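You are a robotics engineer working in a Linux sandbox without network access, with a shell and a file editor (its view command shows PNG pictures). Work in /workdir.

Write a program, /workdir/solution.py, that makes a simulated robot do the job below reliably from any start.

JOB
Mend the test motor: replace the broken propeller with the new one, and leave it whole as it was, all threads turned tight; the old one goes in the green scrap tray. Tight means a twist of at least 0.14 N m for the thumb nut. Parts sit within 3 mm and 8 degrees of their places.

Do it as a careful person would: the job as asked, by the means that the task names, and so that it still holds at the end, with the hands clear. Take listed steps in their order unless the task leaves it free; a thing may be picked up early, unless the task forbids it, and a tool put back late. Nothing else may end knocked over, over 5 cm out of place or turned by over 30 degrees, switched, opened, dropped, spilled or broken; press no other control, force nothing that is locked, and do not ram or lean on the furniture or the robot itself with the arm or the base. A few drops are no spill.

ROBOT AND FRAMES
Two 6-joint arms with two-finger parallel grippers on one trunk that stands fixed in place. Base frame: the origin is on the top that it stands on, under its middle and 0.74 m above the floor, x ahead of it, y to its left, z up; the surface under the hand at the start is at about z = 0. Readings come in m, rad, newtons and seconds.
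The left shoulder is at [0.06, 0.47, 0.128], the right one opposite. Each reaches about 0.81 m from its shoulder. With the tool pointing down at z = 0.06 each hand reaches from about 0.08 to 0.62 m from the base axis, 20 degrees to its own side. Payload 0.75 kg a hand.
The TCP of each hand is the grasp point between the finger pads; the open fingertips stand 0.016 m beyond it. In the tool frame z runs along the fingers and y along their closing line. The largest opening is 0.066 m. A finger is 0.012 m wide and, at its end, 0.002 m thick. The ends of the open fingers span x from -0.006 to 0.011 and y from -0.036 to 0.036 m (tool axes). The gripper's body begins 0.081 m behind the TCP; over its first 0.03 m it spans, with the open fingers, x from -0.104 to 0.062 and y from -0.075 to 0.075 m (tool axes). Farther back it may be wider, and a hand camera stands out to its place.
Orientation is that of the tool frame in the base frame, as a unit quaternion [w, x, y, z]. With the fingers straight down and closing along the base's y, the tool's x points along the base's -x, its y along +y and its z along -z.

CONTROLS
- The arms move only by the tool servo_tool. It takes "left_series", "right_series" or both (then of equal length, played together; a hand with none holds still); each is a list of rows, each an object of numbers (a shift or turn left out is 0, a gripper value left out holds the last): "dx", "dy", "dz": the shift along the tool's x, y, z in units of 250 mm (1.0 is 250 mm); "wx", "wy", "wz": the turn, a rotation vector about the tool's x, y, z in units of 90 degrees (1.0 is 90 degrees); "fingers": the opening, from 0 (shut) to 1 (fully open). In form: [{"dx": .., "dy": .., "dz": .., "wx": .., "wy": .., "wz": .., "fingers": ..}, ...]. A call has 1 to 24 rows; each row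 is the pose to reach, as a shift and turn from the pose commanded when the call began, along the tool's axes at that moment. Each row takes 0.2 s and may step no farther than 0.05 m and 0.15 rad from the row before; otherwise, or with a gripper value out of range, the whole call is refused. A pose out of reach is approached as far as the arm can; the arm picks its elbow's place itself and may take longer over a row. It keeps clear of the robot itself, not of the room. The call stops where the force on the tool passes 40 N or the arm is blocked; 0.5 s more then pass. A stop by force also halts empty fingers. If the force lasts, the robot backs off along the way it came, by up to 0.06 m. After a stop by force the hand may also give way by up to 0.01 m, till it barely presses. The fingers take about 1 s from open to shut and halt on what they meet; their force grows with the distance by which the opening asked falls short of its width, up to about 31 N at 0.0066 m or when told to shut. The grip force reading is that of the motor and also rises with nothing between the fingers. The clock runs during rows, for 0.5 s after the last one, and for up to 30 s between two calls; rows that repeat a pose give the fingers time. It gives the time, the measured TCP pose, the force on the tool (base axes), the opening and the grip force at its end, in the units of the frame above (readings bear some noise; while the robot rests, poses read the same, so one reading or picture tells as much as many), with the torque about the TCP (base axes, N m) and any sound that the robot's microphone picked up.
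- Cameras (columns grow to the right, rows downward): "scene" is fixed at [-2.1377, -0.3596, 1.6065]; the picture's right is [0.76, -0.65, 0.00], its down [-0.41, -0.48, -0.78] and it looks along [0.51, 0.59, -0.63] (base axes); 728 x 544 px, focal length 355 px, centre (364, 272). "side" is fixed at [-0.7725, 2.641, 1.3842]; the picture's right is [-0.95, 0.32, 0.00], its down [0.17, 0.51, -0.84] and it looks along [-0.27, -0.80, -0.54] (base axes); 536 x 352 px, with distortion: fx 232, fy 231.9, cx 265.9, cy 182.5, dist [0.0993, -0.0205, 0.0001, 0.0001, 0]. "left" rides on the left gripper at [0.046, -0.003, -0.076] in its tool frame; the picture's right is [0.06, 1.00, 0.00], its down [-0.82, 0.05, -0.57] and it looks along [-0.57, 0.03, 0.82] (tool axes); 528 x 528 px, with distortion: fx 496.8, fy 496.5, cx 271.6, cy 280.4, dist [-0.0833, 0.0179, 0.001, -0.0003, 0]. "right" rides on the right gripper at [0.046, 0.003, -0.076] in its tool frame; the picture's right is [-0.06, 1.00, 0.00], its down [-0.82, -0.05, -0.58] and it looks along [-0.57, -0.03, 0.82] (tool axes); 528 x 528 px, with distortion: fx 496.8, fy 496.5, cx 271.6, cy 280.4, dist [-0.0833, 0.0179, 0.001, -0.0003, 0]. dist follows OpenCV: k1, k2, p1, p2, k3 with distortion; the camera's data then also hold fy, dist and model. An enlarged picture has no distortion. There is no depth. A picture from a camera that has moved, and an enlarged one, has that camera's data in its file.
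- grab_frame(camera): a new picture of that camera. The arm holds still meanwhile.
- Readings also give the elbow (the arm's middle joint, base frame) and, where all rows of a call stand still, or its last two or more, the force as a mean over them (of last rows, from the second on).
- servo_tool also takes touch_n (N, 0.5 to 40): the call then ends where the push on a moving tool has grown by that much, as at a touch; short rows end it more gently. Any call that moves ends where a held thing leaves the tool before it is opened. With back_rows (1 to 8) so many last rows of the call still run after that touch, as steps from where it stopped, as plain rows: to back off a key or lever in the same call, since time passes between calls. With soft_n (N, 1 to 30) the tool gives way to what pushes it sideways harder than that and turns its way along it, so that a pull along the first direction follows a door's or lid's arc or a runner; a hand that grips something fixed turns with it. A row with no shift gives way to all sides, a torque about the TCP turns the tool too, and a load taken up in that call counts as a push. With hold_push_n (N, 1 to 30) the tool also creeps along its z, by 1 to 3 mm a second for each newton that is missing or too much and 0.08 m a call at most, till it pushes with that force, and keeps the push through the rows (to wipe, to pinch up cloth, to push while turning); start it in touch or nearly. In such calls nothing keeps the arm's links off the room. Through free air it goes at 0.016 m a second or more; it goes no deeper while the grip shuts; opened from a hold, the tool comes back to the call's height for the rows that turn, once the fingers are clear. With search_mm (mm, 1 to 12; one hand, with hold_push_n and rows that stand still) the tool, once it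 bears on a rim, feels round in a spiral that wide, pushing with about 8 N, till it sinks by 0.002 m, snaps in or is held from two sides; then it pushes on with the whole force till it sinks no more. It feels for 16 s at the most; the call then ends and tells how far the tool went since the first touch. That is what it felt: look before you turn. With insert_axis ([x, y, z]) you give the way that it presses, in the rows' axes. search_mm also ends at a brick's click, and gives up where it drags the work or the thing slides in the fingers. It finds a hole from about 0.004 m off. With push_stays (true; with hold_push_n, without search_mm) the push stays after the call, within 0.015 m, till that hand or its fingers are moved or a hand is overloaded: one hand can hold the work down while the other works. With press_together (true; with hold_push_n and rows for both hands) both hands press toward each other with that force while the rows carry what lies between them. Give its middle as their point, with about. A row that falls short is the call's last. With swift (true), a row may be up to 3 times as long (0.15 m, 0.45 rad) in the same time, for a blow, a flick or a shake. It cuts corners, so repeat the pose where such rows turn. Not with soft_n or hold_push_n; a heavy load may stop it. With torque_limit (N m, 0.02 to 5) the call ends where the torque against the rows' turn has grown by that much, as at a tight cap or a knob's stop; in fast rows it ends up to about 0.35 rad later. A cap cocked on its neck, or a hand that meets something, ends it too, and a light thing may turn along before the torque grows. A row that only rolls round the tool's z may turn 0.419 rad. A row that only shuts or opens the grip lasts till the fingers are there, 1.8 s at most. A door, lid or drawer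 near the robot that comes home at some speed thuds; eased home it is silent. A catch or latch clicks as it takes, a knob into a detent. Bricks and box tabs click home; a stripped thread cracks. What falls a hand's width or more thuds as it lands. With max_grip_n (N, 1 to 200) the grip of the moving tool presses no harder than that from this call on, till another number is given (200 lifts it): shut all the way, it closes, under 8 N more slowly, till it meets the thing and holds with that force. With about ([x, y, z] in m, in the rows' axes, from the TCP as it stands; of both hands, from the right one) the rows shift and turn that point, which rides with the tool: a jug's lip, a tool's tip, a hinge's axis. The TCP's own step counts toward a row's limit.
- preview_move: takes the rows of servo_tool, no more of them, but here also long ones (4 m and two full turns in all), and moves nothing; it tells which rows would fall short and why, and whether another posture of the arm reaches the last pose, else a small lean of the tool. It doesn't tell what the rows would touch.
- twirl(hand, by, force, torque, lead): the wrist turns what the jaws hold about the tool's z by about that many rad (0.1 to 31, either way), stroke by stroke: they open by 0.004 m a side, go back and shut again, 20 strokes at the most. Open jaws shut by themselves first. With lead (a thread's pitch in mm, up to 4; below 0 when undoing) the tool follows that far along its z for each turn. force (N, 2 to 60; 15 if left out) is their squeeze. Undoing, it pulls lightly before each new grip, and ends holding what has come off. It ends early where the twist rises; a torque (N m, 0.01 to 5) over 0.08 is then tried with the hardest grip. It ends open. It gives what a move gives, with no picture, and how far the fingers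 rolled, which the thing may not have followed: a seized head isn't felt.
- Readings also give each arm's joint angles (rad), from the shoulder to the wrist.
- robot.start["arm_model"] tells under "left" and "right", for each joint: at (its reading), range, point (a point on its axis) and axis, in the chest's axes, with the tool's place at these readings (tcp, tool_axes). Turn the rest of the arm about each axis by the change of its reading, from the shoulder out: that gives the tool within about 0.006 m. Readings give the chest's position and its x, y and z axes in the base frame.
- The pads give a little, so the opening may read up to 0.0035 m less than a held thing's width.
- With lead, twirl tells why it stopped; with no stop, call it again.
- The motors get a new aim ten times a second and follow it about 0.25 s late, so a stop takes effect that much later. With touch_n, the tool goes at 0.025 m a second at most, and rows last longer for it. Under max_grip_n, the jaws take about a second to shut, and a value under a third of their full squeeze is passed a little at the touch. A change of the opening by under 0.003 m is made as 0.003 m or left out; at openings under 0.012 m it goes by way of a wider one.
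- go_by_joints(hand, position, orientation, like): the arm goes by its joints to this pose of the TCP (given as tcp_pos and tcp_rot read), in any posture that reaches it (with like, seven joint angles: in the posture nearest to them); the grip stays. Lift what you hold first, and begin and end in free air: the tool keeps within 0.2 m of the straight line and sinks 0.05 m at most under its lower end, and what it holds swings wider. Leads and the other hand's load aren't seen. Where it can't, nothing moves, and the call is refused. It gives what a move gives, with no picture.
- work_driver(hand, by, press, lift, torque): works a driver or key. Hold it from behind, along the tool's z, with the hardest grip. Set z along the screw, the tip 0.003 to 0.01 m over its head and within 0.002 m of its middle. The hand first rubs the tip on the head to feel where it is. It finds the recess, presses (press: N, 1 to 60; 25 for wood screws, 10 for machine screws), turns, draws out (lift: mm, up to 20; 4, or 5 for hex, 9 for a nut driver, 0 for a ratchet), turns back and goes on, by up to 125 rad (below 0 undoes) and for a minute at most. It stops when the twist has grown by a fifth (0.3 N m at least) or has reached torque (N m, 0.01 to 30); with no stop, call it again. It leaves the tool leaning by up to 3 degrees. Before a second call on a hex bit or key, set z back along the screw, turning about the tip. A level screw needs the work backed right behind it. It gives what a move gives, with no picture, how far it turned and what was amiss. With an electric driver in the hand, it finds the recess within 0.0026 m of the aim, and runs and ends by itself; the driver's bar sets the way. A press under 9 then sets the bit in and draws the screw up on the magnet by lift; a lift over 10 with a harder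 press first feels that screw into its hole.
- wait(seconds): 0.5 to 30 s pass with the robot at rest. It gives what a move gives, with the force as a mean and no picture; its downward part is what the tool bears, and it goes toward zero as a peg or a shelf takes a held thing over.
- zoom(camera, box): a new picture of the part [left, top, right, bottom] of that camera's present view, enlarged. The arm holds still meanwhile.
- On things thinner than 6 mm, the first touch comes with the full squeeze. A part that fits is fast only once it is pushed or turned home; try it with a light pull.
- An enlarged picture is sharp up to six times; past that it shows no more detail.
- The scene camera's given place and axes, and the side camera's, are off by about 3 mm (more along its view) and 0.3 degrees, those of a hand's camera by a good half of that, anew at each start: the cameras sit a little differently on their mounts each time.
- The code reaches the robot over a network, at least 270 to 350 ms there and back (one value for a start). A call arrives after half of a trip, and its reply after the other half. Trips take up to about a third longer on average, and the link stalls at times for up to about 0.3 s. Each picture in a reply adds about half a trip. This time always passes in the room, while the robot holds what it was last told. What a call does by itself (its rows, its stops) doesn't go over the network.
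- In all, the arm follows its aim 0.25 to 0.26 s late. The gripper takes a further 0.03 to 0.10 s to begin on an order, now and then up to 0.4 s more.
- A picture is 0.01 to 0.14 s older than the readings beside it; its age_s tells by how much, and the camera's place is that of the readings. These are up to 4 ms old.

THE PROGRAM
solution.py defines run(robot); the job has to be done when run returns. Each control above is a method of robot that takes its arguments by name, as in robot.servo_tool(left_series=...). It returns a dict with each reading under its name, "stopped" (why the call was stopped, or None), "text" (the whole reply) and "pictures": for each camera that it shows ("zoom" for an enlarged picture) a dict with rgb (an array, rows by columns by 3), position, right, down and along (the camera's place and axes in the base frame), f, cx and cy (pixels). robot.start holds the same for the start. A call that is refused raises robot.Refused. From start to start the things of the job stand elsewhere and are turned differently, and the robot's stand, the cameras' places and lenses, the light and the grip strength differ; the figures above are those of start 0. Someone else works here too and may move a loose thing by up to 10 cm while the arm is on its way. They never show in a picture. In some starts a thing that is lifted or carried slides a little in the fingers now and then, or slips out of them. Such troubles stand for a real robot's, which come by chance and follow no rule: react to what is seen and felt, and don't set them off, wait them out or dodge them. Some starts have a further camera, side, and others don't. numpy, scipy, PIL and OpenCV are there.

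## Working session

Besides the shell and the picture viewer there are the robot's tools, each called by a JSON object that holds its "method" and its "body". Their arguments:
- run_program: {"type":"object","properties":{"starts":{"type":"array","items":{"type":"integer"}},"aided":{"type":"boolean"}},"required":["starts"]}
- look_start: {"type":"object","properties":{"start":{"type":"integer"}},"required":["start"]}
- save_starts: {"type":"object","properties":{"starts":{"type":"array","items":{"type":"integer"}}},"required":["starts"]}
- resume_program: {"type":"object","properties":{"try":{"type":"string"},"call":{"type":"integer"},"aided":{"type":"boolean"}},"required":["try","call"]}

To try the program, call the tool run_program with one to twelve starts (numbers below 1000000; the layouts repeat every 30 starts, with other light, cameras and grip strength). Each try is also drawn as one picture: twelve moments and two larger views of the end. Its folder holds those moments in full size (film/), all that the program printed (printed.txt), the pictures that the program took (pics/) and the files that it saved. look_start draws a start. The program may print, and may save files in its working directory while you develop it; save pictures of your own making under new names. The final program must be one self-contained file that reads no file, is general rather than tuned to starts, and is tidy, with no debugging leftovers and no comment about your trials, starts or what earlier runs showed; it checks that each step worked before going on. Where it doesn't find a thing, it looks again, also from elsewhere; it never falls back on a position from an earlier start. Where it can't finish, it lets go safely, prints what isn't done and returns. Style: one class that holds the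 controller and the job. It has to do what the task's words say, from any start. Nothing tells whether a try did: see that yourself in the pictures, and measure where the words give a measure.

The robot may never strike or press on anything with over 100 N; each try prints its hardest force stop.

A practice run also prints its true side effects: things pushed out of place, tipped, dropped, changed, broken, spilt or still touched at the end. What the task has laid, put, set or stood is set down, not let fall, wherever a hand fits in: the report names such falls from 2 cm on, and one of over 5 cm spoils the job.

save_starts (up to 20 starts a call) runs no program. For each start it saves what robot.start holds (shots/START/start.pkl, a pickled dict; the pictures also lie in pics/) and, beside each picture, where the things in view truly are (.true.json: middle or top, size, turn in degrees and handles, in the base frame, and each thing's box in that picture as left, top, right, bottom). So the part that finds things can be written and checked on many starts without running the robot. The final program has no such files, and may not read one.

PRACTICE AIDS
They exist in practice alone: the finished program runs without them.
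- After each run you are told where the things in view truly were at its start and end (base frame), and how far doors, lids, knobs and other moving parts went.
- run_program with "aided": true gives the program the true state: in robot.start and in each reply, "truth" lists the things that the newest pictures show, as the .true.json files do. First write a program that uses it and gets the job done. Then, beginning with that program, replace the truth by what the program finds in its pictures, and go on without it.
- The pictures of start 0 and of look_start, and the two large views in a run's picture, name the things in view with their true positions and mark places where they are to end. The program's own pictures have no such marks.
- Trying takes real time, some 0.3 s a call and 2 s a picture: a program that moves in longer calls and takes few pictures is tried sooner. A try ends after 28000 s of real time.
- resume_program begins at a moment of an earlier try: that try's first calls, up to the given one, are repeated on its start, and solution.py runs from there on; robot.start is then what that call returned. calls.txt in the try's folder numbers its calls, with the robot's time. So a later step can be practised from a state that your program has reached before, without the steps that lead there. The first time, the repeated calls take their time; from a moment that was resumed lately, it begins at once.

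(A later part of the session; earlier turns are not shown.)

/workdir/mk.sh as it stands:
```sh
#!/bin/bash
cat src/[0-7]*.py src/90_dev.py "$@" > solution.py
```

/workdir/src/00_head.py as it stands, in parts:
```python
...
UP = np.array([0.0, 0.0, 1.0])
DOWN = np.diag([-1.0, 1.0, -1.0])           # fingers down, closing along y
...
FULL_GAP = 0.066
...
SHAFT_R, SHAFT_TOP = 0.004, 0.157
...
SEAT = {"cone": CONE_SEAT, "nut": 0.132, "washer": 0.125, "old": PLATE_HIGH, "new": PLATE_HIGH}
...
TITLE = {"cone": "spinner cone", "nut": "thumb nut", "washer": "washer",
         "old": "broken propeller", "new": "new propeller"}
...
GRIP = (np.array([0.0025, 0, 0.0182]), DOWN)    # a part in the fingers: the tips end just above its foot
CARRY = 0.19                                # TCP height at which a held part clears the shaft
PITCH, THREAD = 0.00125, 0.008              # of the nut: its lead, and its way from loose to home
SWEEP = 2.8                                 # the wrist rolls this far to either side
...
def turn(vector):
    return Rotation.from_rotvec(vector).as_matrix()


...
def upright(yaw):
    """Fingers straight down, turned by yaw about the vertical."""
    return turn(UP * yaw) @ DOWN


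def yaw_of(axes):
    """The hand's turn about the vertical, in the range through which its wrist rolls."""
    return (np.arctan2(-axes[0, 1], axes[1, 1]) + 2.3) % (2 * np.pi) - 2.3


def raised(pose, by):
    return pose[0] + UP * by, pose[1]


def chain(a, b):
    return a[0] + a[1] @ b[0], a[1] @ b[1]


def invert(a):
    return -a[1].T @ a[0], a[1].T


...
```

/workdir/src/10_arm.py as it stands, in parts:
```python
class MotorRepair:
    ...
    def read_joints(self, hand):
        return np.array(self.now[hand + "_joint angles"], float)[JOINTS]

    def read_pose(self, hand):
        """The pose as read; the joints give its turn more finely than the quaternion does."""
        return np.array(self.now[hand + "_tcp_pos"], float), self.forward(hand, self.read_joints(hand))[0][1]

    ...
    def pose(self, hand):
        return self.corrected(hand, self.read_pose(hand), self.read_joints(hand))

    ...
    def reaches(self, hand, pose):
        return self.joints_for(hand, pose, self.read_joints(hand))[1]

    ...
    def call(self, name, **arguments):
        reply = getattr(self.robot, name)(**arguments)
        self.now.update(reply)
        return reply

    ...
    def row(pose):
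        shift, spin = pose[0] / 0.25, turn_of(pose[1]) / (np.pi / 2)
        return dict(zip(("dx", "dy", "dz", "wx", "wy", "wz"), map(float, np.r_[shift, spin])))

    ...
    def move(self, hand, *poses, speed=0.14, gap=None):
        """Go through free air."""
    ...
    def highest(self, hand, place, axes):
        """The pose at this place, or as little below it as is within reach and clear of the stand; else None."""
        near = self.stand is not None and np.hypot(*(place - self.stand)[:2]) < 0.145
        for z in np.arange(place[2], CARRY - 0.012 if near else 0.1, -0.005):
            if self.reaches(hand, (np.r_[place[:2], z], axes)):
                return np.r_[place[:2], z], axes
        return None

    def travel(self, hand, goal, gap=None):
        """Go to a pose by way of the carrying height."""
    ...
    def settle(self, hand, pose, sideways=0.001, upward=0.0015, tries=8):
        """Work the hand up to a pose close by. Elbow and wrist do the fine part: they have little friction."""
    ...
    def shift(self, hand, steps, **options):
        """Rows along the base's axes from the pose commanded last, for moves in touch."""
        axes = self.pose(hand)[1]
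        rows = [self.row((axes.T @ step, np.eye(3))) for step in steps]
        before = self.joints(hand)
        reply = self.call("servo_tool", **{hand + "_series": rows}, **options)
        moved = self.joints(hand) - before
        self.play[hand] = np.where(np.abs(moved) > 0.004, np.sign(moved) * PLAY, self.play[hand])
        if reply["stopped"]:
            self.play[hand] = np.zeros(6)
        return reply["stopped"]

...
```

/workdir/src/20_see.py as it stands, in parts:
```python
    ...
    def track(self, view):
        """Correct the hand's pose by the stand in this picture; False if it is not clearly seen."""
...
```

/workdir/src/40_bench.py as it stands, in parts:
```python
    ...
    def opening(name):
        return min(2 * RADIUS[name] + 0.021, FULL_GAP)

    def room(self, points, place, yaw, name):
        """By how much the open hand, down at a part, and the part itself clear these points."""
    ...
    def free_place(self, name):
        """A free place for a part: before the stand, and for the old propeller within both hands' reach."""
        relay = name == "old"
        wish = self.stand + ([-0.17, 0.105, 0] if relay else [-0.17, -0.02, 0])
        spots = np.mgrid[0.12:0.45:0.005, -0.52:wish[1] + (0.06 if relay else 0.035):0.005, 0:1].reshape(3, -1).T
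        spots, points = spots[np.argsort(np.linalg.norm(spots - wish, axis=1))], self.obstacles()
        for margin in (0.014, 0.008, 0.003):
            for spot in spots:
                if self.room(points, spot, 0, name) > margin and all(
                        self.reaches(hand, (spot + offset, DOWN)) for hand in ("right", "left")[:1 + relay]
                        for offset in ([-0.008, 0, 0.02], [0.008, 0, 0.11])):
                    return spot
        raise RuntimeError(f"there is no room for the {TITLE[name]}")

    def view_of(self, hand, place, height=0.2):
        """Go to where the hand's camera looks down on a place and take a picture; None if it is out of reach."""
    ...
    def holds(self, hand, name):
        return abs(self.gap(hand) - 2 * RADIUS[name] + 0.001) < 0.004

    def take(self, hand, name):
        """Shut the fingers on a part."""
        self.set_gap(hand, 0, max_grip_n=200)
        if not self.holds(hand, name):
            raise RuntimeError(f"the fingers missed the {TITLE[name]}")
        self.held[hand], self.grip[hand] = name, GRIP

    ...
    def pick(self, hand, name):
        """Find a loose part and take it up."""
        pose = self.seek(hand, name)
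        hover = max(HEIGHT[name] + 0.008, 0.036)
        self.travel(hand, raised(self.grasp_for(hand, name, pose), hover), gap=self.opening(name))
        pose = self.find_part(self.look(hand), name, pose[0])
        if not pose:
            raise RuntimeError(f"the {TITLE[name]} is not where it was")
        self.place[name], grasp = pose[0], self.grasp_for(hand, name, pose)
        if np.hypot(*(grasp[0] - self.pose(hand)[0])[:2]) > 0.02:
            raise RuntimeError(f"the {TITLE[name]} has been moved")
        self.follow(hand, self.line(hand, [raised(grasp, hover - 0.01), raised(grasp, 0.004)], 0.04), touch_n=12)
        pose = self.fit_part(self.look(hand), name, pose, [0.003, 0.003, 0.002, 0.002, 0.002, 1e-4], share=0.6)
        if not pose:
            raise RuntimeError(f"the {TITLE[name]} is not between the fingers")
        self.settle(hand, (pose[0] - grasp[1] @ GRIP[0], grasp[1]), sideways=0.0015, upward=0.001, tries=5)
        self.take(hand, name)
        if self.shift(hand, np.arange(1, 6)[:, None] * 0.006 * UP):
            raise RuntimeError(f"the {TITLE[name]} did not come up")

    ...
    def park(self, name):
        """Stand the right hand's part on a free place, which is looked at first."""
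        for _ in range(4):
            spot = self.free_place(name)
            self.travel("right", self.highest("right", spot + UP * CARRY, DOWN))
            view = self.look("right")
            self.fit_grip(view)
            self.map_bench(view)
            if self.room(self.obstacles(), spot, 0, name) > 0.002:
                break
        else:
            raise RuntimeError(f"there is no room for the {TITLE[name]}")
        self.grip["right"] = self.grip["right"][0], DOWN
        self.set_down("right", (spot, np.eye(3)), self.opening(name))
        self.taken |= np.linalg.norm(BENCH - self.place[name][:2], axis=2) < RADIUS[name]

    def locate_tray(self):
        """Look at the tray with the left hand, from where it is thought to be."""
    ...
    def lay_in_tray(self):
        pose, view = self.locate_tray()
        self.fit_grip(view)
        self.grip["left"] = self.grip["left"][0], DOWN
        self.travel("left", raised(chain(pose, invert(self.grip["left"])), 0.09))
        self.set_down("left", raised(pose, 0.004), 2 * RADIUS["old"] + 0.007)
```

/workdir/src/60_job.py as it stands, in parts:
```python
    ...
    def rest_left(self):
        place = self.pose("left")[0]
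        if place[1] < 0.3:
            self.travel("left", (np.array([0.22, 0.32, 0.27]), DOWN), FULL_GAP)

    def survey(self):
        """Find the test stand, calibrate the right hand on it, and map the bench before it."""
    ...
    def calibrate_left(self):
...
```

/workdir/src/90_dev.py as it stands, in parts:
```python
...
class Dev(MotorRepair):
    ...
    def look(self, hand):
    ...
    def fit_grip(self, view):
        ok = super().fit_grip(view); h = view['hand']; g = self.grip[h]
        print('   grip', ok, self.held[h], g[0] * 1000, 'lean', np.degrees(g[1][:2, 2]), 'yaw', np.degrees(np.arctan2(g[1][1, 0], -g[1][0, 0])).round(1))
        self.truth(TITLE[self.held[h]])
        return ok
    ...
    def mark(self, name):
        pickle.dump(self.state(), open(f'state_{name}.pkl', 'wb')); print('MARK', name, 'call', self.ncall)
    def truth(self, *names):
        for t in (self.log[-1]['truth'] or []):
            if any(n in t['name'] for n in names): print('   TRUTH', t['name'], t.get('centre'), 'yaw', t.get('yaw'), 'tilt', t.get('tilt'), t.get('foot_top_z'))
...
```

```bash
cd /workdir; python3 - <<'E'
import re
s=open('src/10_arm.py').read()
s=s.replace('''        axes = self.pose(hand)[1]
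        rows = [self.row((axes.T @ step, np.eye(3))) for step in steps]''','''        axes = self.read_pose(hand)[1]
        rows = [self.row((axes.T @ step, np.eye(3))) for step in steps]''')
open('src/10_arm.py','w').write(s)
s=open('src/40_bench.py').read()
s=s.replace('''                if self.room(points, spot, 0, name) > margin and all(
                        self.reaches(hand, (spot + offset, DOWN)) for hand in ("right", "left")[:1 + relay]
                        for offset in ([-0.008, 0, 0.02], [0.008, 0, 0.11])):
                    return spot''','''                if self.room(points, spot, 0, name) > margin and all(
                        self.reaches(hand, (spot + [-0.008, 0, 0.02], DOWN))
                        and self.highest(hand, spot + [0.008, 0, CARRY], DOWN) for hand in ("right", "left")[:1 + relay]):
                    return spot''')
s=s.replace('''self.travel("right", self.highest("right", spot + UP * CARRY, DOWN))''','''self.travel("right", self.highest("right", spot + [0.008, 0, CARRY], DOWN))''')
s=s.replace('''        if self.shift(hand, np.arange(1, 6)[:, None] * 0.006 * UP):
            raise RuntimeError(f"the {TITLE[name]} did not come up")''','''        self.move(hand, raised(self.pose(hand), 0.03), speed=0.04)''')
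open('src/40_bench.py','w').write(s)
E
cat > src/50_shaft.py <<'E'

    # ------------------------------------------------------------ work on the shaft

    def watch(self):
        """A picture from the right hand, with the hand's pose corrected by the stand and the held part measured."""
        view = self.look("right")
        view["grip"] = bool(self.held["right"]) and self.fit_grip(view)
        view["tracked"] = self.track(view)
        return view

    def on_axis(self, name, z):
        """A part's pose on the shaft, with its foot at that height. Turned so, the fingers miss the blades."""
        return self.stand + UP * z, turn(UP * -np.pi / 2 * (name not in ("nut", "cone")))

    def foot(self):
        return chain(self.pose("right"), self.grip["right"])[0][2]

    def face_stand(self, gap=None):
        """Come before the stand and make sure of the hand's pose there."""
        for offset in ([-0.05, 0, 0.195], [-0.08, 0, 0.195], [-0.07, -0.04, 0.195]):
            self.travel("right", (self.stand + offset, DOWN), gap)
            view = self.watch()
            if view["tracked"]:
                return view
        raise RuntimeError("the test stand is not clearly seen")

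    def close_in(self, name, z, grip=GRIP):
        """Bring the open fingers round a part on the shaft."""
        goal = chain(self.on_axis(name, z), invert(grip))
        self.face_stand(self.opening(name))
        self.move("right", (np.r_[goal[0][:2], CARRY], goal[1]), raised(goal, 0.018), speed=0.08)
        self.watch()
        self.move("right", raised(goal, 0.002), speed=0.04)
        self.watch()
        self.settle("right", goal)

    def draw_off(self, name):
        """Pull the held part straight up, clear of the shaft."""
        self.move("right", raised(self.pose("right"), SHAFT_TOP + 0.01 - self.foot()), speed=0.03)
        if self.foot() < SHAFT_TOP + 0.002:
            raise RuntimeError(f"the {TITLE[name]} did not come off")
        self.on_shaft.remove(name)

    def stroke(self, to, gap, step=0.41, **options):
        """Set the fingers and roll the wrist to that angle; shut fingers follow the thread."""
        by = to - self.read_joints("right")[5]
        lead = self.read_pose("right")[1].T @ UP * -PITCH * by / (2 * np.pi) * (gap == 0)
        rows = [dict(self.row((lead * share, np.eye(3))), wz=float(by * share / (np.pi / 2)), fingers=gap / FULL_GAP)
                for share in np.linspace(0, 1, int(abs(by) / step) + 2)]
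        return self.call("servo_tool", right_series=rows, **options)["stopped"]

    def new_grip(self, angle, foot):
        """Let go of the nut, roll back to that angle, and keep the open fingers centred on it."""
        self.stroke(angle, 0.04)
        self.held["right"] = None
        view = self.watch()
        goal = self.stand + UP * (foot + NUT_GRIP[0][2]), upright(yaw_of(self.pose("right")[1]))
        self.settle("right", goal, sideways=0.0018, upward=0.0028)
        return view

    def is_free(self):
        """Whether the nut in the fingers follows a light pull; if not, the pull is taken back."""
        before = self.pose("right")[0][2]
        self.shift("right", [UP * 0.004, UP * 0.008])
        if self.pose("right")[0][2] > before + 0.003:
            return True
        self.shift("right", [UP * -0.004, UP * -0.008])
        return False

    def unscrew(self):
        """Turn the nut off its thread, stroke by stroke; it ends in the fingers."""
        self.close_in("nut", SEAT["nut"], NUT_GRIP)
        lead = PITCH * SWEEP / np.pi
        for count in range(14):
            self.new_grip(SWEEP, SEAT["nut"] + min(count * lead, THREAD))
            self.stroke(-SWEEP, 0, max_grip_n=200)
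            if not self.holds("right", "nut"):
                raise RuntimeError("the fingers missed the thumb nut")
            if (count + 1) * lead > THREAD and self.is_free():
                self.held["right"], self.grip["right"] = "nut", NUT_GRIP
                return
        raise RuntimeError("the thumb nut does not come off its thread")

    def take_off(self, name):
        if name == "nut":
            self.unscrew()
        else:
            self.close_in(name, SEAT[name])
            self.take("right", name)
        self.draw_off(name)

    def over_shaft(self, name):
        """Hold the part just above the shaft's tip, true to its axis."""
        self.face_stand()
        self.move("right", chain(self.on_axis(name, SHAFT_TOP + 0.013), invert(self.grip["right"])), speed=0.08)
        self.watch()
        goal = chain(self.on_axis(name, SHAFT_TOP + 0.005), invert(self.grip["right"]))
        self.settle("right", goal, upward=0.002)

    def press(self, force, **options):
        """Push straight down with that force."""
        axis = [float(a) for a in self.read_pose("right")[1].T @ -UP]
        self.call("servo_tool", right_series=[{}] * 3, hold_push_n=force, insert_axis=axis, **options)
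        self.play["right"] = np.zeros(6)
E
python3 - <<'E'
s=open('/workdir/src/00_head.py').read()
s=s.replace('''CARRY = 0.19 ''','''NUT_GRIP = (np.array([0, 0, 0.0195]), DOWN)     # the nut on the axis that the wrist rolls about
CARRY = 0.19 ''')
open('/workdir/src/00_head.py','w').write(s)
E
cat > x8.py <<'E'
def experiment(robot):
    j=Dev(robot)
    j.survey(); print('stand',j.stand); j.mark('s')
    for name in ('cone','nut','washer','old'):
        j.take_off(name); j.mark('off_'+name); j.park(name); print('PLACE',name,j.place[name]*1000); j.mark('park_'+name)
    j.view_of('right',j.place['new'])
    j.calibrate_left(); j.mark('left')
    j.pick('left','old'); j.mark('lpick')
    j.lay_in_tray(); j.locate_tray(); j.truth('broken'); j.rest_left(); j.mark('tray')
    j.pick('right','new'); j.mark('new')
    j.over_shaft('new'); j.watch(); j.mark('over')
    j.press(8,search_mm=4); print('foot',j.foot()); j.watch(); j.mark('pressed')
E
./mk.sh x8.py; cut -c1-330 runs/013_start0/printed.txt | grep -i -B1 -A1 "search" | head -30
```

```text
#130 [203] servo r7 {'touch_n': 6} p=[ -1.1   0.7 174.1] r=[0.2 1.1 0.1] F=[3.9, 4.2, 0.3] Tz=-0.05 gap=24.7 gf=31.1 j7=0.894 stopped in row 2 (right hand): the force on the tool changed by as much as was asked; the commanded pose now lies on the row's line, as far along as the tool got
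#131 [222] servo r3 {'hold_push_n': 8, 'search_mm': 4} p=[ -1.    0.3 156.2] r=[ 3.  -0.1  0.4] F=[-2.2, 0.0, 9.9] Tz=0.08 gap=24.7 gf=30.9 j7=0.878 
#132 look 1
--
#137 [230] servo r7 {'touch_n': 6} p=[ -0.7  -0.6 178. ] r=[-1.5  0.8 -0.2] F=[-5.5, -8.1, -3.8] Tz=0.06 gap=24.7 gf=31.0 j7=0.902 stopped in row 3 (right hand): the force on the tool changed by as much as was asked; the commanded pose now lies on the row's line, as far along as the tool got
#138 [236] servo r3 {'hold_push_n': 8, 'search_mm': 4} p=[ -1.3   0.7 155.8] r=[-0.1 -0.3 -0.1] F=[2.2, 2.9, 2.6] Tz=-0.02 gap=24.7 gf=31.1 j7=0.902 stopped in row 3 (right hand): it sank and bears again, or is held from two sides; the commanded pose is now the measured one
#139 look 2
--
#144 [245] servo r7 {'touch_n': 6} p=[ -5.3  -1.3 175.2] r=[ 0.3  0.1 -0. ] F=[-6.2, -8.2, -3.7] Tz=-0.06 gap=24.7 gf=30.6 j7=0.904 stopped in row 7 (right hand): the force on the tool changed by as much as was asked; the commanded pose now lies on the row's line, as far along as the tool got
#145 [252] servo r3 {'hold_push_n': 8, 'search_mm': 4} p=[ -1.2   0.9 156.1] r=[0.4 0.2 0.2] F=[-2.4, -1.5, 0.6] Tz=0.02 gap=24.7 gf=31.1 j7=0.894 stopped in row 3 (right hand): it sank and bears again, or is held from two sides; the commanded pose is now the measured one
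#146 look 3
--
#157 [269] servo r7 {'touch_n': 6} p=[ -5.   -3.9 174.7] r=[ 0.6  0.  -0. ] F=[-5.5, -8.7, -3.7] Tz=0.05 gap=24.7 gf=31.0 j7=0.899 stopped in row 7 (right hand): the force on the tool changed by as much as was asked; the commanded pose now lies on the row's line, as far along as the tool got
#158 [277] servo r3 {'hold_push_n': 8, 'search_mm': 4} p=[ -1.2   0.3 155.3] r=[ 1.7 -0.8  0.1] F=[4.0, 5.3, 5.7] Tz=0.0 gap=24.7 gf=31.2 j7=0.897 stopped in row 3 (right hand): it sank and bears again, or is held from two sides; the commanded pose is now the measured one
#159 look 5
--
#164 [285] servo r7 {'touch_n': 6} p=[ -3.7  -2.  173.1] r=[-1.9  1.1 -0.4] F=[-1.2, -3.2, -1.9] Tz=-0.05 gap=24.7 gf=31.0 j7=0.906 stopped in row 4 (right hand): the force on the tool changed by as much as was asked; the commanded pose now lies on the row's line, as far along as the tool got
#165 [292] servo r3 {'hold_push_n': 8, 'search_mm': 4} p=[ -1.1   0.7 154.8] r=[-1.5  0.7 -0.2] F=[-1.9, -1.8, -2.5] Tz=0.02 gap=24.7 gf=30.6 j7=0.904 stopped in row 3 (right hand): it sank and bears again, or is held from two sides; the commanded pose is now the measured one
#166 look 6
```

{"method": "run_program", "body": {"starts": [0], "aided": true}}

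```text
start 0: the program ran to its end; ended at 377 s after 163 calls; force stops 0; side effects: ms prop is still touched; picture: runs/021_start0/film.png
truly, at the start (base frame, m): drive plate middle [0.39, -0.04, 0.111], turned -90.0 degrees; new propeller middle [0.262, -0.224, 0.03], turned 34.0 degrees; spinner cone middle [0.39, -0.04, 0.154], turned -90.0 degrees; broken propeller middle [0.39, -0.033, 0.119], turned -90.0 degrees; scrap top [0.35, 0.19, 0.004], turned -90.0 degrees; peg block middle [0.262, -0.224, 0.016], turned 34.0 degrees; green scrap tray middle [0.35, 0.19, 0.018], turned -90.0 degrees; motor test stand middle [0.39, -0.04, 0.079], turned -90.0 degrees; receiver pack middle [0.32, 0.36, 0.015], turned -86.0 degrees; leaflet middle [0.609, -0.009, 0.133], turned -92.0 degrees; radio receiver middle [0.44, 0.36, 0.01], turned -93.0 degrees
truly, at the end (base frame, m): drive plate middle [0.39, -0.04, 0.111], turned -90.0 degrees; new propeller middle [0.39, -0.04, 0.119], turned -90.0 degrees; thumb nut middle [0.271, -0.438, 0.006], turned 73.0 degrees; spinner cone middle [0.219, -0.058, 0.026], turned -99.0 degrees; broken propeller middle [0.345, 0.191, 0.01], turned 2.0 degrees; scrap top [0.35, 0.19, 0.004], turned -90.0 degrees; motor test stand middle [0.39, -0.04, 0.079], turned -90.0 degrees; leaflet middle [0.609, -0.009, 0.133], turned -92.0 degrees; peg block middle [0.261, -0.225, 0.016], turned 34.0 degrees; green scrap tray middle [0.35, 0.19, 0.018], turned -90.0 degrees; receiver pack middle [0.32, 0.36, 0.015], turned -86.0 degrees; radio receiver middle [0.44, 0.36, 0.01], turned -93.0 degrees; small parts board middle [0.26, 0.572, 0.012], turned -90.0 degrees; radio bay middle [0.42, 0.57, 0.041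], turned -90.0 degrees
0.09 gap=22.1 gf=30.9 j7=0.979 
#150 look 41
   fit_part new 35 46
   grip True new [ 1.74 -0.33 17.18] lean [-1.81  0.15] yaw -0.0
   TRUTH new propeller [0.34, -0.039, 0.18] yaw 0.0 tilt 1 [0.172, 0.188]
   track 40 40 [-0.37 -0.84  0.44  0.31 -0.14 -0.02]
#151 [357] servo r14  p=[  1.1   0.8 180.5] r=[ -1.9  -1.2 -89.7] F=[1.2, 2.5, 0.2] Tz=0.04 gap=22.1 gf=30.8 j7=2.466 
#152 look 42
   fit_part new 40 46
   grip True new [ 1.73 -0.3  17.18] lean [-2.15  0.27] yaw -0.0
   TRUTH new propeller [0.392, -0.038, 0.167] yaw -90.0 tilt 2 [0.159, 0.175]
   track 35 35 [ 0.25  0.54 -0.2  -0.23  0.06 -0.03]
#153 [359] servo r2  p=[ -0.9  -2.  184.5] r=[ -2.3  -1.3 -90.2] F=[-3.3, -2.5, -0.8] Tz=0.07 gap=22.1 gf=31.0 j7=2.471 
#154 [360] servo r2  p=[ -0.8  -2.  184.5] r=[ -2.3  -1.3 -90.2] F=[-2.5, -1.9, -0.2] Tz=0.08 gap=22.1 gf=31.1 j7=2.471 
#155 [362] servo r2  p=[  0.   -0.8 174.6] r=[ -3.   -1.2 -90.2] F=[2.7, 4.7, 3.5] Tz=0.08 gap=21.8 gf=30.7 j7=2.473 
#156 [363] servo r2  p=[  1.7  -2.  185.6] r=[ -0.7  -1.9 -90.4] F=[5.3, 8.2, 1.9] Tz=-0.04 gap=21.8 gf=31.4 j7=2.473 
#157 [364] servo r2  p=[ -0.8  -2.2 182.1] r=[ -1.1  -1.7 -90. ] F=[0.5, 0.1, -1.5] Tz=-0.1 gap=21.8 gf=31.5 j7=2.471 
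#158 [366] servo r2  p=[ -0.6  -1.8 182.4] r=[ -0.9  -1.7 -90. ] F=[-0.4, -0.4, -1.3] Tz=-0.08 gap=21.8 gf=30.8 j7=2.471 
#159 [367] servo r2  p=[ -0.4  -1.4 186.2] r=[ -0.6  -1.6 -90. ] F=[-4.1, -6.6, -3.4] Tz=-0.04 gap=21.8 gf=31.0 j7=2.47 
#160 [368] servo r2  p=[  0.8  -0.1 175.9] r=[ -0.9  -1.7 -89.9] F=[4.6, 6.7, 1.7] Tz=-0.04 gap=21.8 gf=31.1 j7=2.47 
#161 look 43
   fit_part new 38 46
   grip True new [ 1.65 -0.27 17.25] lean [-2.06  0.25] yaw -0.0
   TRUTH new propeller [0.392, -0.039, 0.163] yaw -90.0 tilt 1 [0.156, 0.171]
   track 32 32 [ 0.16  0.49  0.06 -0.22  0.05 -0.02]
MARK over call 161
#162 [377] servo r3 {'hold_push_n': 8, 'insert_axis': [0.050309603169527636, -0.012251817793435548, 0.9986585186086788], 'search_mm': 4} p=[ -0.9  -1.6 131.6] r=[  0.7  -1.5 -89.5] F=[-1.4, -2.6, -0.5] Tz=0.04 gap=21.8 gf=31.2 j7=2.471 stopped in row 3 (right hand): it sank and bears again, or is held from two sides; the commanded pose is now the measured one
foot 0.11434428128712541
#163 look 44
   fit_part new 34 46
   fit_part new 33 46
   fit_part new 35 46
   grip True new [ 0.93 -0.57 18.88] lean [-9.39  2.12] yaw -0.2
   TRUTH new propeller [0.39, -0.04, 0.119] yaw -90.0 tilt 1 [0.112, 0.126]
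   track 32 33 [ 0.54  1.07 -1.02 -0.48  0.25  0.06]
MARK pressed call 163
```

```bash
cd /workdir; sed -e 's/stopped in row \([0-9]*\) ([a-z]* hand): /STOP\1 /' -e 's/ F=\[[^]]*\]//' runs/021_start0/printed.txt | cut -c1-150 | sed -n '28,330p'
```

```text
   grip True cone [ 1.59 -0.28 20.68] lean [ 0.58 -0.06] yaw -0.0
   TRUTH spinner cone [0.228, -0.056, 0.199] yaw -99.0 tilt 1 [0.173, 0.225]
#19 [39] servo r5  p=[-167.4  -19.2   80.6] r=[ 0.2 -0.4 -0.3] Tz=0.03 gap=40.3 gf=29.7 j7=1.187 
#20 [41] servo r3  p=[-167.4  -17.9   35. ] r=[-0.2 -0.1  0.2] Tz=-0.05 gap=40.3 gf=29.6 j7=1.178 
#21 [43] servo r8 {'touch_n': 6} p=[-167.7  -18.7   20.4] r=[-0.3 -0.1  0.2] Tz=0.01 gap=40.3 gf=29.1 j7=1.178 STOP6 the force on the tool changed by 
#22 [45] servo r2  p=[-167.6  -17.9   20.4] r=[-0.1 -0.1  0.2] Tz=-0.03 gap=63.4 gf=0.1 j7=1.178 
#23 [46] servo r4  p=[-168.5  -20.1   76.3] r=[-0.5  0.   0.3] Tz=-0.1 gap=63.4 gf=0.1 j7=1.178 
PLACE cone [215.26 -60.81   0.  ]
MARK park_cone call 23
#24 [50] servo r14  p=[-48.3   1.  195.8] r=[ 0.1  0.5 -0.1] Tz=-0.05 gap=47.3 gf=0.0 j7=0.976 
#25 look 7
   track 95 98 [1.82 0.02 1.13 0.08 0.59 0.1 ]
#26 [53] servo r5  p=[  0.1  -1.1 168.1] r=[ 0.1 -0.3 -0.2] Tz=-0.05 gap=47.3 gf=0.1 j7=0.909 
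#27 look 8
   track 80 84 [-1.76 -0.   -1.24 -0.12 -0.65 -0.1 ]
#28 [55] servo r2  p=[ -2.    2.  156.7] r=[ 0.3 -0.   0.2] Tz=-0.1 gap=47.3 gf=0.0 j7=0.902 
#29 look 9
   track 88 89 [-0.19  0.1  -0.07  0.04  0.07  0.13]
#30 [57] servo r2  p=[ -0.7   0.2 152.1] r=[-0.3 -0.   0.2] Tz=0.02 gap=47.3 gf=0.0 j7=0.902 
#31 [59] servo r6  p=[  0.5  -1.1 150.2] r=[  -0.8   -0.9 -108.5] Tz=0.05 gap=40.3 gf=0.0 j7=2.796 
#32 look 10
   track 50 59 [-0.79 -0.3   0.36 -0.03 -0.08 -0.06]
#33 [64] servo r15 {'max_grip_n': 200} p=[ -1.    0.3 151.2] r=[  -0.1   -0.9 -149.1] Tz=-0.07 gap=24.7 gf=31.4 j7=-2.777 
#34 [68] servo r15  p=[  1.3  -0.5 150.5] r=[  -0.1   -0.8 -107.4] Tz=0.07 gap=39.6 gf=0.0 j7=2.777 
#35 look 11
   track 52 60 [ 0.14  0.02 -0.19 -0.02  0.01  0.04]
#36 [73] servo r15 {'max_grip_n': 200} p=[ -0.6   0.2 150.7] r=[  -0.3   -1.1 -149.2] Tz=-0.09 gap=25.0 gf=31.2 j7=-2.775 
#37 [77] servo r15  p=[ -1.   -1.7 146.1] r=[  -1.3   -1.1 -106.8] Tz=0.05 gap=39.8 gf=0.1 j7=2.768 
#38 look 12
   track 50 57 [-0.06 -0.13  0.22  0.05  0.02 -0.04]
#39 [79] servo r2  p=[ -0.1   3.1 159.6] r=[   0.9    0.5 -107.1] Tz=0.0 gap=39.8 gf=0.0 j7=2.773 
#40 [80] servo r2  p=[  1.1   1.1 157. ] r=[   0.9   -0.1 -107.1] Tz=-0.05 gap=39.8 gf=0.2 j7=2.772 
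#41 [82] servo r2  p=[ -1.3  -0.3 154.7] r=[   0.     0.1 -107.1] Tz=-0.07 gap=39.8 gf=0.0 j7=2.772 
#42 [86] servo r15 {'max_grip_n': 200} p=[ -0.7   0.2 155.7] r=[   0.3    0.3 -147.9] Tz=-0.13 gap=25.4 gf=30.9 j7=-2.8 
#43 [91] servo r15  p=[  0.1  -1.2 158.3] r=[   0.3   -0.1 -107.8] Tz=0.07 gap=40.6 gf=0.1 j7=2.782 
#44 look 13
   track 59 69 [-0.01  0.21 -0.05 -0.04 -0.03  0.01]
#45 [93] servo r2  p=[  0.9  -0.5 157.9] r=[   0.6    0.2 -108.1] Tz=0.08 gap=40.6 gf=0.0 j7=2.787 
#46 [94] servo r2  p=[  0.3   0.2 155.9] r=[   0.6    0.5 -108.4] Tz=-0.06 gap=40.6 gf=0.0 j7=2.791 
#47 [98] servo r15 {'max_grip_n': 200} p=[ -1.5  -0.2 157.3] r=[  -0.     0.7 -148.9] Tz=-0.09 gap=25.7 gf=31.3 j7=-2.784 
#48 [103] servo r15  p=[ -0.9  -0.9 157.9] r=[   0.3    0.4 -107. ] Tz=0.04 gap=39.6 gf=0.0 j7=2.768 
#49 look 14
   track 54 65 [-0.12 -0.05 -0.02 -0.02  0.02  0.01]
#50 [108] servo r15 {'max_grip_n': 200} p=[ -1.3  -0.3 158.9] r=[  -0.     0.7 -149.8] Tz=-0.07 gap=25.9 gf=30.9 j7=-2.768 
#51 [112] servo r15  p=[ -0.7  -0.7 157.7] r=[   0.3    0.3 -107.3] Tz=0.02 gap=39.8 gf=0.1 j7=2.773 
#52 look 15
   track 56 67 [ 0.07  0.05  0.08  0.   -0.02 -0.02]
#53 [117] servo r15 {'max_grip_n': 200} p=[ -1.8  -0.4 158.9] r=[   0.1    0.6 -148.8] Tz=-0.09 gap=25.9 gf=30.6 j7=-2.784 
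#54 [121] servo r15  p=[ -1.   -0.4 162.5] r=[   0.6    0.4 -107.7] Tz=0.07 gap=39.8 gf=0.1 j7=2.782 
#55 look 16
   track 56 68 [-0.01  0.22 -0.01  0.02 -0.07 -0.02]
#56 [123] servo r2  p=[ -0.4   0.5 159.1] r=[   0.8    0.4 -108.3] Tz=0.06 gap=39.8 gf=0.0 j7=2.789 
#57 [127] servo r15 {'max_grip_n': 200} p=[ -0.1   0.7 157.6] r=[   0.7    0.5 -149. ] Tz=-0.05 gap=24.7 gf=31.4 j7=-2.782 
#58 [132] servo r15  p=[  0.   -0.6 160.3] r=[   0.6   -0.  -107.3] Tz=0.05 gap=39.8 gf=0.1 j7=2.773 
#59 look 17
   track 58 69 [ 0.09 -0.12  0.09  0.01  0.06  0.04]
#60 [137] servo r15 {'max_grip_n': 200} p=[ -1.5  -0.4 162. ] r=[   0.8    0.7 -149. ] Tz=-0.05 gap=24.7 gf=30.8 j7=-2.779 
#61 [138] servo r2  p=[ -1.7  -1.  170.4] r=[   0.7    0.6 -149. ] Tz=-0.02 gap=24.7 gf=30.9 j7=-2.78 
#62 [140] servo r3  p=[ -1.2  -1.1 187.9] r=[   0.8    0.6 -148.9] Tz=-0.06 gap=24.7 gf=31.3 j7=-2.782 
MARK off_nut call 62
#63 [175] servo r24  p=[ -79.6 -287.2  191.9] r=[ 0.5 -1.4 59.6] Tz=0.04 gap=24.7 gf=30.7 j7=-0.539 
#64 [178] servo r10  p=[-105.9 -397.9  104.8] r=[ 0.3 -0.1  0. ] Tz=0.02 gap=24.7 gf=31.3 j7=0.124 
#65 look 18
   fit_part nut 88 88
   grip True nut [ 1.25 -0.25 23.35] lean [-2.47 -0.1 ] yaw 0.0
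   TRUTH thumb nut [0.28, -0.439, 0.087] yaw 72.0 tilt 3 [0.08, 0.093]
#66 [180] servo r1  p=[-112.5 -398.1   84. ] r=[-0.1  0.7 -0.4] Tz=0.04 gap=24.7 gf=30.9 j7=0.14 
#67 [182] servo r3  p=[-112.6 -397.4   37.9] r=[0.  0.4 0.2] Tz=-0.05 gap=24.7 gf=31.1 j7=0.131 
#68 [184] servo r8 {'touch_n': 6} p=[-113.8 -397.6   23.2] r=[-0.   0.4  0.3] Tz=0.03 gap=24.7 gf=31.2 j7=0.131 STOP6 the force on the tool changed by
#69 [185] servo r2  p=[-115.  -397.8   23.5] r=[-0.1  0.8  0.3] Tz=0.01 gap=47.8 gf=0.1 j7=0.131 
#70 [187] servo r4  p=[-118.5 -397.6   81.9] r=[0.1 0.6 0.4] Tz=0.0 gap=47.8 gf=0.0 j7=0.129 
PLACE nut [ 269.27 -439.66    0.  ]
MARK park_nut call 70
#71 [192] servo r21  p=[-45.1   0.5 185.9] r=[-1.6  0.2  0.2] Tz=0.09 gap=47.8 gf=0.0 j7=0.969 
#72 look 19
   track 97 102 [1.86 0.08 0.6  0.09 0.47 0.03]
#73 [197] servo r16  p=[ -2.6  -0.9 161.1] r=[  0.1   0.1 -89.9] Tz=0.08 gap=47.8 gf=0.1 j7=2.475 
#74 look 20
   track 55 55 [-1.19  0.62 -0.79 -0.27 -0.33 -0.1 ]
#75 [199] servo r2  p=[ -0.2  -3.1 145.3] r=[ -0.1  -0.  -90.2] Tz=-0.05 gap=47.8 gf=0.2 j7=2.47 
#76 look 21
   track 47 47 [-0.21 -1.06 -0.18  0.13 -0.02 -0.01]
#77 [201] servo r2  p=[ -0.8  -3.3 143.7] r=[  0.2   0.3 -90.1] Tz=-0.03 gap=47.8 gf=0.1 j7=2.47 
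#78 [202] servo r2  p=[ -0.6  -3.3 144. ] r=[  0.2   0.3 -90.1] Tz=-0.09 gap=47.8 gf=0.0 j7=2.47 
#79 [204] servo r2 {'max_grip_n': 200} p=[  0.   -3.2 144.5] r=[  0.4   0.3 -90.2] Tz=-0.05 gap=24.0 gf=31.4 j7=2.47 
#80 [206] servo r7  p=[  0.5  -2.7 184.4] r=[  0.4   0.3 -89.9] Tz=-0.02 gap=24.0 gf=30.7 j7=2.466 
MARK off_washer call 80
#81 [212] servo r18  p=[-212.2  -53.3  191.4] r=[ 0.4 -0.9 -0.2] Tz=-0.08 gap=24.0 gf=31.0 j7=1.264 
#82 look 22
   fit_part washer 82 86
   grip True washer [ 3.08 -0.24 19.45] lean [-0.09 -0.3 ] yaw 0.0
   TRUTH prop washer [0.175, -0.092, 0.176] yaw 0.0 tilt 2 [0.172, 0.18]
#83 [214] servo r5  p=[-217.8  -54.5   82.3] r=[-0.1  0.   0.1] Tz=-0.01 gap=24.0 gf=31.1 j7=1.262 
#84 [216] servo r4  p=[-216.1  -49.9   32.2] r=[0.1 0.1 0.2] Tz=-0.09 gap=24.0 gf=31.2 j7=1.258 
#85 [218] servo r8 {'touch_n': 6} p=[-214.6  -49.3   18.3] r=[ 0.2  0.1 -0. ] Tz=0.0 gap=24.0 gf=31.3 j7=1.257 STOP6 the force on the tool changed by 
#86 [220] servo r2  p=[-214.7  -49.5   18.3] r=[ 0.1  0.1 -0. ] Tz=0.0 gap=46.8 gf=0.1 j7=1.257 
#87 [222] servo r4  p=[-215.6  -51.1   75.5] r=[-0.4  0.3  0.2] Tz=-0.04 gap=46.8 gf=0.0 j7=1.255 
PLACE washer [166.76 -91.24   0.  ]
MARK park_washer call 87
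#88 [225] servo r14  p=[-48.9  -1.7 194.9] r=[-0.2  0.2 -0.3] Tz=-0.05 gap=43.9 gf=0.0 j7=0.979 
#89 look 23
   track 96 99 [2.13 0.09 1.25 0.17 0.52 0.18]
#90 [230] servo r17  p=[  0.7   2.5 148.5] r=[ -0.2   0.3 -89.8] Tz=0.05 gap=43.9 gf=0.1 j7=2.475 
#91 look 24
   track 45 45 [-2.23  0.42 -0.65 -0.24 -0.6  -0.16]
#92 [232] servo r2  p=[ -0.2  -2.9 133.5] r=[  0.2   0.  -90.2] Tz=-0.09 gap=43.9 gf=0.0 j7=2.47 
#93 look 25
   track 39 39 [-0.   -0.18 -0.11  0.03  0.05 -0.  ]
#94 [234] servo r2  p=[ -0.4  -3.1 132.4] r=[  0.4   0.  -90.2] Tz=-0.08 gap=43.9 gf=0.0 j7=2.47 
#95 [236] servo r2 {'max_grip_n': 200} p=[ -0.9  -3.3 132.6] r=[  0.3   0.4 -90.1] Tz=-0.04 gap=22.1 gf=30.9 j7=2.468 
#96 [238] servo r9  p=[ -1.4  -4.  182.6] r=[ -0.1   0.3 -90. ] Tz=-0.04 gap=22.1 gf=31.0 j7=2.468 
MARK off_old call 96
#97 [244] servo r18  p=[-160.7  108.1  148.7] r=[-0.2 -0.9 -0.1] Tz=-0.07 gap=22.1 gf=30.7 j7=1.251 
#98 look 26
   fit_part old 45 46
   grip True old [ 3.51 -0.34 17.9 ] lean [-0.1   0.33] yaw -0.0
   TRUTH broken propeller [0.22, 0.07, 0.137] yaw 0.0 tilt 2 [0.128, 0.146]
#99 [247] servo r3  p=[-166.   104.8   76. ] r=[-0.4  0.  -0.1] Tz=0.03 gap=22.1 gf=31.2 j7=1.258 
#100 [248] servo r3  p=[-165.6  108.7   38.1] r=[ 0.8  0.1 -0.2] Tz=-0.07 gap=22.1 gf=30.8 j7=1.258 
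#101 [251] servo r8 {'touch_n': 6} p=[-165.4  109.7   17.8] r=[ 1.1  0.  -0.2] Tz=0.03 gap=22.1 gf=31.3 j7=1.258 STOP8 the force on the tool changed b
#102 [252] servo r2  p=[-165.4  109.6   17.8] r=[ 1.  -0.1 -0.2] Tz=0.02 gap=45.1 gf=0.0 j7=1.258 
#103 [254] servo r4  p=[-166.6  107.7   71.4] r=[ 0.3  0.1 -0.1] Tz=-0.03 gap=45.1 gf=0.0 j7=1.258 
PLACE old [215.59  67.95   0.  ]
MARK park_old call 103
#104 [259] servo r17  p=[-100.7 -201.   203.8] r=[ 1.4 -0.3 -0.1] Tz=-0.06 gap=45.1 gf=0.0 j7=0.761 
#105 look 27
#106 [263] servo l14  p=[-147.8  121.1  191.1] r=[  1.3   0.9 -38.7] Tz=0.05 gap=66.0 gf=0.1 j7=0.471 
#107 look 28
   mount left 72 [ 46.89  -2.26 -73.45]
   left 105 125
MARK left call 107
#108 [268] servo l10  p=[-209.9  107.9  200.2] r=[-0.  -0.2  0.1] Tz=-0.04 gap=66.0 gf=0.0 j7=1.351 
#109 look 29
   fit_part old 35 46
#110 [272] servo l10  p=[-164.7  106.    54.1] r=[-0.5  0.2  0.1] Tz=0.04 gap=45.1 gf=0.1 j7=1.243 
#111 look 30
   fit_part old 46 46
#112 [275] servo l5 {'touch_n': 12} p=[-166.7  110.5   24.8] r=[ 0.1 -0.2 -0.9] Tz=0.12 gap=45.1 gf=0.1 j7=1.237 
#113 look 31
   fit_part old 43 46
#114 [277] servo l2  p=[-167.1  110.2   21.6] r=[-0.4 -0.3 -0.8] Tz=0.04 gap=45.1 gf=0.0 j7=1.237 
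#115 [278] servo l2  p=[-167.6  111.2   18.1] r=[-0.7 -0.4 -1. ] Tz=0.01 gap=45.1 gf=0.0 j7=1.236 
#116 [279] servo l2  p=[-167.7  110.8   18. ] r=[-0.9 -0.5 -1.4] Tz=0.05 gap=45.1 gf=0.1 j7=1.229 
#117 [281] servo l2  p=[-169.1  111.4   18.2] r=[-0.6 -0.1 -1.2] Tz=-0.1 gap=45.1 gf=0.0 j7=1.23 
#118 [282] servo l2  p=[-168.1  110.7   18. ] r=[-0.8 -0.4 -1.3] Tz=-0.01 gap=45.1 gf=0.0 j7=1.23 
#119 [284] servo l2 {'max_grip_n': 200} p=[-168.6  111.7   18.2] r=[-0.5 -0.3 -1.3] Tz=0.0 gap=22.1 gf=30.9 j7=1.23 
#120 [285] servo l4  p=[-167.9  113.2   47.2] r=[-0.5 -0.6 -1.1] Tz=-0.03 gap=22.1 gf=31.3 j7=1.236 
MARK lpick call 120
#121 [291] servo l16  p=[-210.7  230.8  260.5] r=[-0.6  0.1  0.1] Tz=0.0 gap=22.1 gf=30.9 j7=1.237 
#122 look 32
#123 [295] servo l6  p=[-209.7  230.1  258.6] r=[ 0.4 -0.1 -0.1] Tz=0.05 gap=22.1 gf=30.7 j7=1.237 
#124 look 33
#125 [303] servo l6  p=[-240.   231.2  265. ] r=[-0.9 -0.3 -0.3] Tz=-0.06 gap=22.1 gf=31.4 j7=1.328 
#126 look 34
#127 [308] servo l6  p=[-210.1  329.9  261.4] r=[-0.4  0.   0.1] Tz=0.03 gap=22.1 gf=31.3 j7=1.063 
#128 look 35
   tray [0.34 0.19 0.  ] 0.9999999999999998 3315.755 3474 746
   fit_part old 45 46
   grip True old [ 1.84  0.08 16.95] lean [-0.62 -0.68] yaw 0.0
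   TRUTH broken propeller [0.172, 0.289, 0.25] yaw 1.0 tilt 0 [0.243, 0.257]
#129 [313] servo l14  p=[-39.3 232.8 102.5] r=[0.6 0.7 0.9] Tz=0.12 gap=22.1 gf=31.1 j7=0.838 
#130 [314] servo l1  p=[-40.2 233.4  81.1] r=[ 0.  -0.   1.1] Tz=-0.03 gap=22.1 gf=31.1 j7=0.843 
#131 [315] servo l3  p=[-38.5 231.5  35.9] r=[0.1 0.2 1.2] Tz=0.04 gap=22.1 gf=30.9 j7=0.843 
#132 [317] servo l8 {'touch_n': 6} p=[-37.9 231.   23.7] r=[-0.  -0.1  1.1] Tz=0.01 gap=22.1 gf=31.4 j7=0.843 STOP6 the force on the tool changed by a
#133 [319] servo l2  p=[-37.6 230.8  23.8] r=[-0.1 -0.1  1.1] Tz=0.02 gap=31.0 gf=0.2 j7=0.843 
#134 [320] servo l4  p=[-40.1 234.   80.5] r=[0.3 0.1 1.1] Tz=0.01 gap=31.0 gf=0.0 j7=0.843 
#135 [326] servo l14  p=[-211.8  231.4  261. ] r=[-0.1 -0.5  0.4] Tz=-0.05 gap=31.0 gf=0.1 j7=1.253 
#136 look 36
   tray [0.34 0.19 0.  ] 0.0 9824.0 11570 1349
   TRUTH broken propeller [0.345, 0.191, 0.01] yaw 2.0 tilt 0 [0.004, 0.016]
#137 [330] servo l10  p=[-163.2  362.4  273.2] r=[-1.1 -0.  -0.5] Tz=0.06 gap=66.0 gf=0.0 j7=0.78 
MARK tray call 137
#138 [332] servo r6  p=[-100.6 -198.8  193.8] r=[-0.6  1.  -0. ] Tz=0.03 gap=45.1 gf=0.0 j7=0.771 
#139 look 37
#140 [336] servo r6  p=[-177.3 -198.7  205.5] r=[ 0.8 -1.  -0.2] Tz=0.07 gap=45.1 gf=0.1 j7=0.981 
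#141 look 38
   fit_part new 43 46
#142 [340] servo r13  p=[-127.  -182.    80.1] r=[-0.3  0.8 31.1] Tz=-0.05 gap=45.1 gf=0.1 j7=0.321 
#143 look 39
   fit_part new 44 46
#144 [344] servo r5 {'touch_n': 12} p=[-124.9 -184.9   45. ] r=[-0.3 -0.1 34.5] Tz=-0.02 gap=45.1 gf=0.0 j7=0.26 
#145 look 40
   fit_part new 38 46
#146 [345] servo r2  p=[-125.3 -183.3   42.4] r=[ 0.5 -0.7 34.6] Tz=-0.05 gap=45.1 gf=0.0 j7=0.255 
#147 [347] servo r2 {'max_grip_n': 200} p=[-125.4 -183.5   42.1] r=[ 0.5 -0.6 34.6] Tz=0.01 gap=22.1 gf=31.3 j7=0.255 
#148 [349] servo r4  p=[-127.9 -186.3   71.4] r=[ 0.5 -0.6 34.6] Tz=0.0 gap=22.1 gf=30.4 j7=0.255 
MARK new call 148
#149 [352] servo r14  p=[-49.7   1.3 191.3] r=[-0.7 -0.1  0. ] Tz=0.09 gap=22.1 gf=30.9 j7=0.979 
#150 look 41
   fit_part new 35 46
   grip True new [ 1.74 -0.33 17.18] lean [-1.81  0.15] yaw -0.0
   TRUTH new propeller [0.34, -0.039, 0.18] yaw 0.0 tilt 1 [0.172, 0.188]
   track 40 40 [-0.37 -0.84  0.44  0.31 -0.14 -0.02]
#151 [357] servo r14  p=[  1.1   0.8 180.5] r=[ -1.9  -1.2 -89.7] Tz=0.04 gap=22.1 gf=30.8 j7=2.466 
#152 look 42
   fit_part new 40 46
   grip True new [ 1.73 -0.3  17.18] lean [-2.15  0.27] yaw -0.0
   TRUTH new propeller [0.392, -0.038, 0.167] yaw -90.0 tilt 2 [0.159, 0.175]
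   track 35 35 [ 0.25  0.54 -0.2  -0.23  0.06 -0.03]
#153 [359] servo r2  p=[ -0.9  -2.  184.5] r=[ -2.3  -1.3 -90.2] Tz=0.07 gap=22.1 gf=31.0 j7=2.471 
#154 [360] servo r2  p=[ -0.8  -2.  184.5] r=[ -2.3  -1.3 -90.2] Tz=0.08 gap=22.1 gf=31.1 j7=2.471 
#155 [362] servo r2  p=[  0.   -0.8 174.6] r=[ -3.   -1.2 -90.2] Tz=0.08 gap=21.8 gf=30.7 j7=2.473 
#156 [363] servo r2  p=[  1.7  -2.  185.6] r=[ -0.7  -1.9 -90.4] Tz=-0.04 gap=21.8 gf=31.4 j7=2.473 
#157 [364] servo r2  p=[ -0.8  -2.2 182.1] r=[ -1.1  -1.7 -90. ] Tz=-0.1 gap=21.8 gf=31.5 j7=2.471 
#158 [366] servo r2  p=[ -0.6  -1.8 182.4] r=[ -0.9  -1.7 -90. ] Tz=-0.08 gap=21.8 gf=30.8 j7=2.471 
#159 [367] servo r2  p=[ -0.4  -1.4 186.2] r=[ -0.6  -1.6 -90. ] Tz=-0.04 gap=21.8 gf=31.0 j7=2.47 
#160 [368] servo r2  p=[  0.8  -0.1 175.9] r=[ -0.9  -1.7 -89.9] Tz=-0.04 gap=21.8 gf=31.1 j7=2.47 
#161 look 43
   fit_part new 38 46
   grip True new [ 1.65 -0.27 17.25] lean [-2.06  0.25] yaw -0.0
   TRUTH new propeller [0.392, -0.039, 0.163] yaw -90.0 tilt 1 [0.156, 0.171]
   track 32 32 [ 0.16  0.49  0.06 -0.22  0.05 -0.02]
MARK over call 161
#162 [377] servo r3 {'hold_push_n': 8, 'insert_axis': [0.050309603169527636, -0.012251817793435548, 0.9986585186086788], 'search_mm': 4} p=[ -0.9  -1.
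foot 0.11434428128712541
#163 look 44
   fit_part new 34 46
   fit_part new 33 46
   fit_part new 35 46
   grip True new [ 0.93 -0.57 18.88] lean [-9.39  2.12] yaw -0.2
   TRUTH new propeller [0.39, -0.04, 0.119] yaw -90.0 tilt 1 [0.112, 0.126]
   track 32 33 [ 0.54  1.07 -1.02 -0.48  0.25  0.06]
MARK pressed call 163
```

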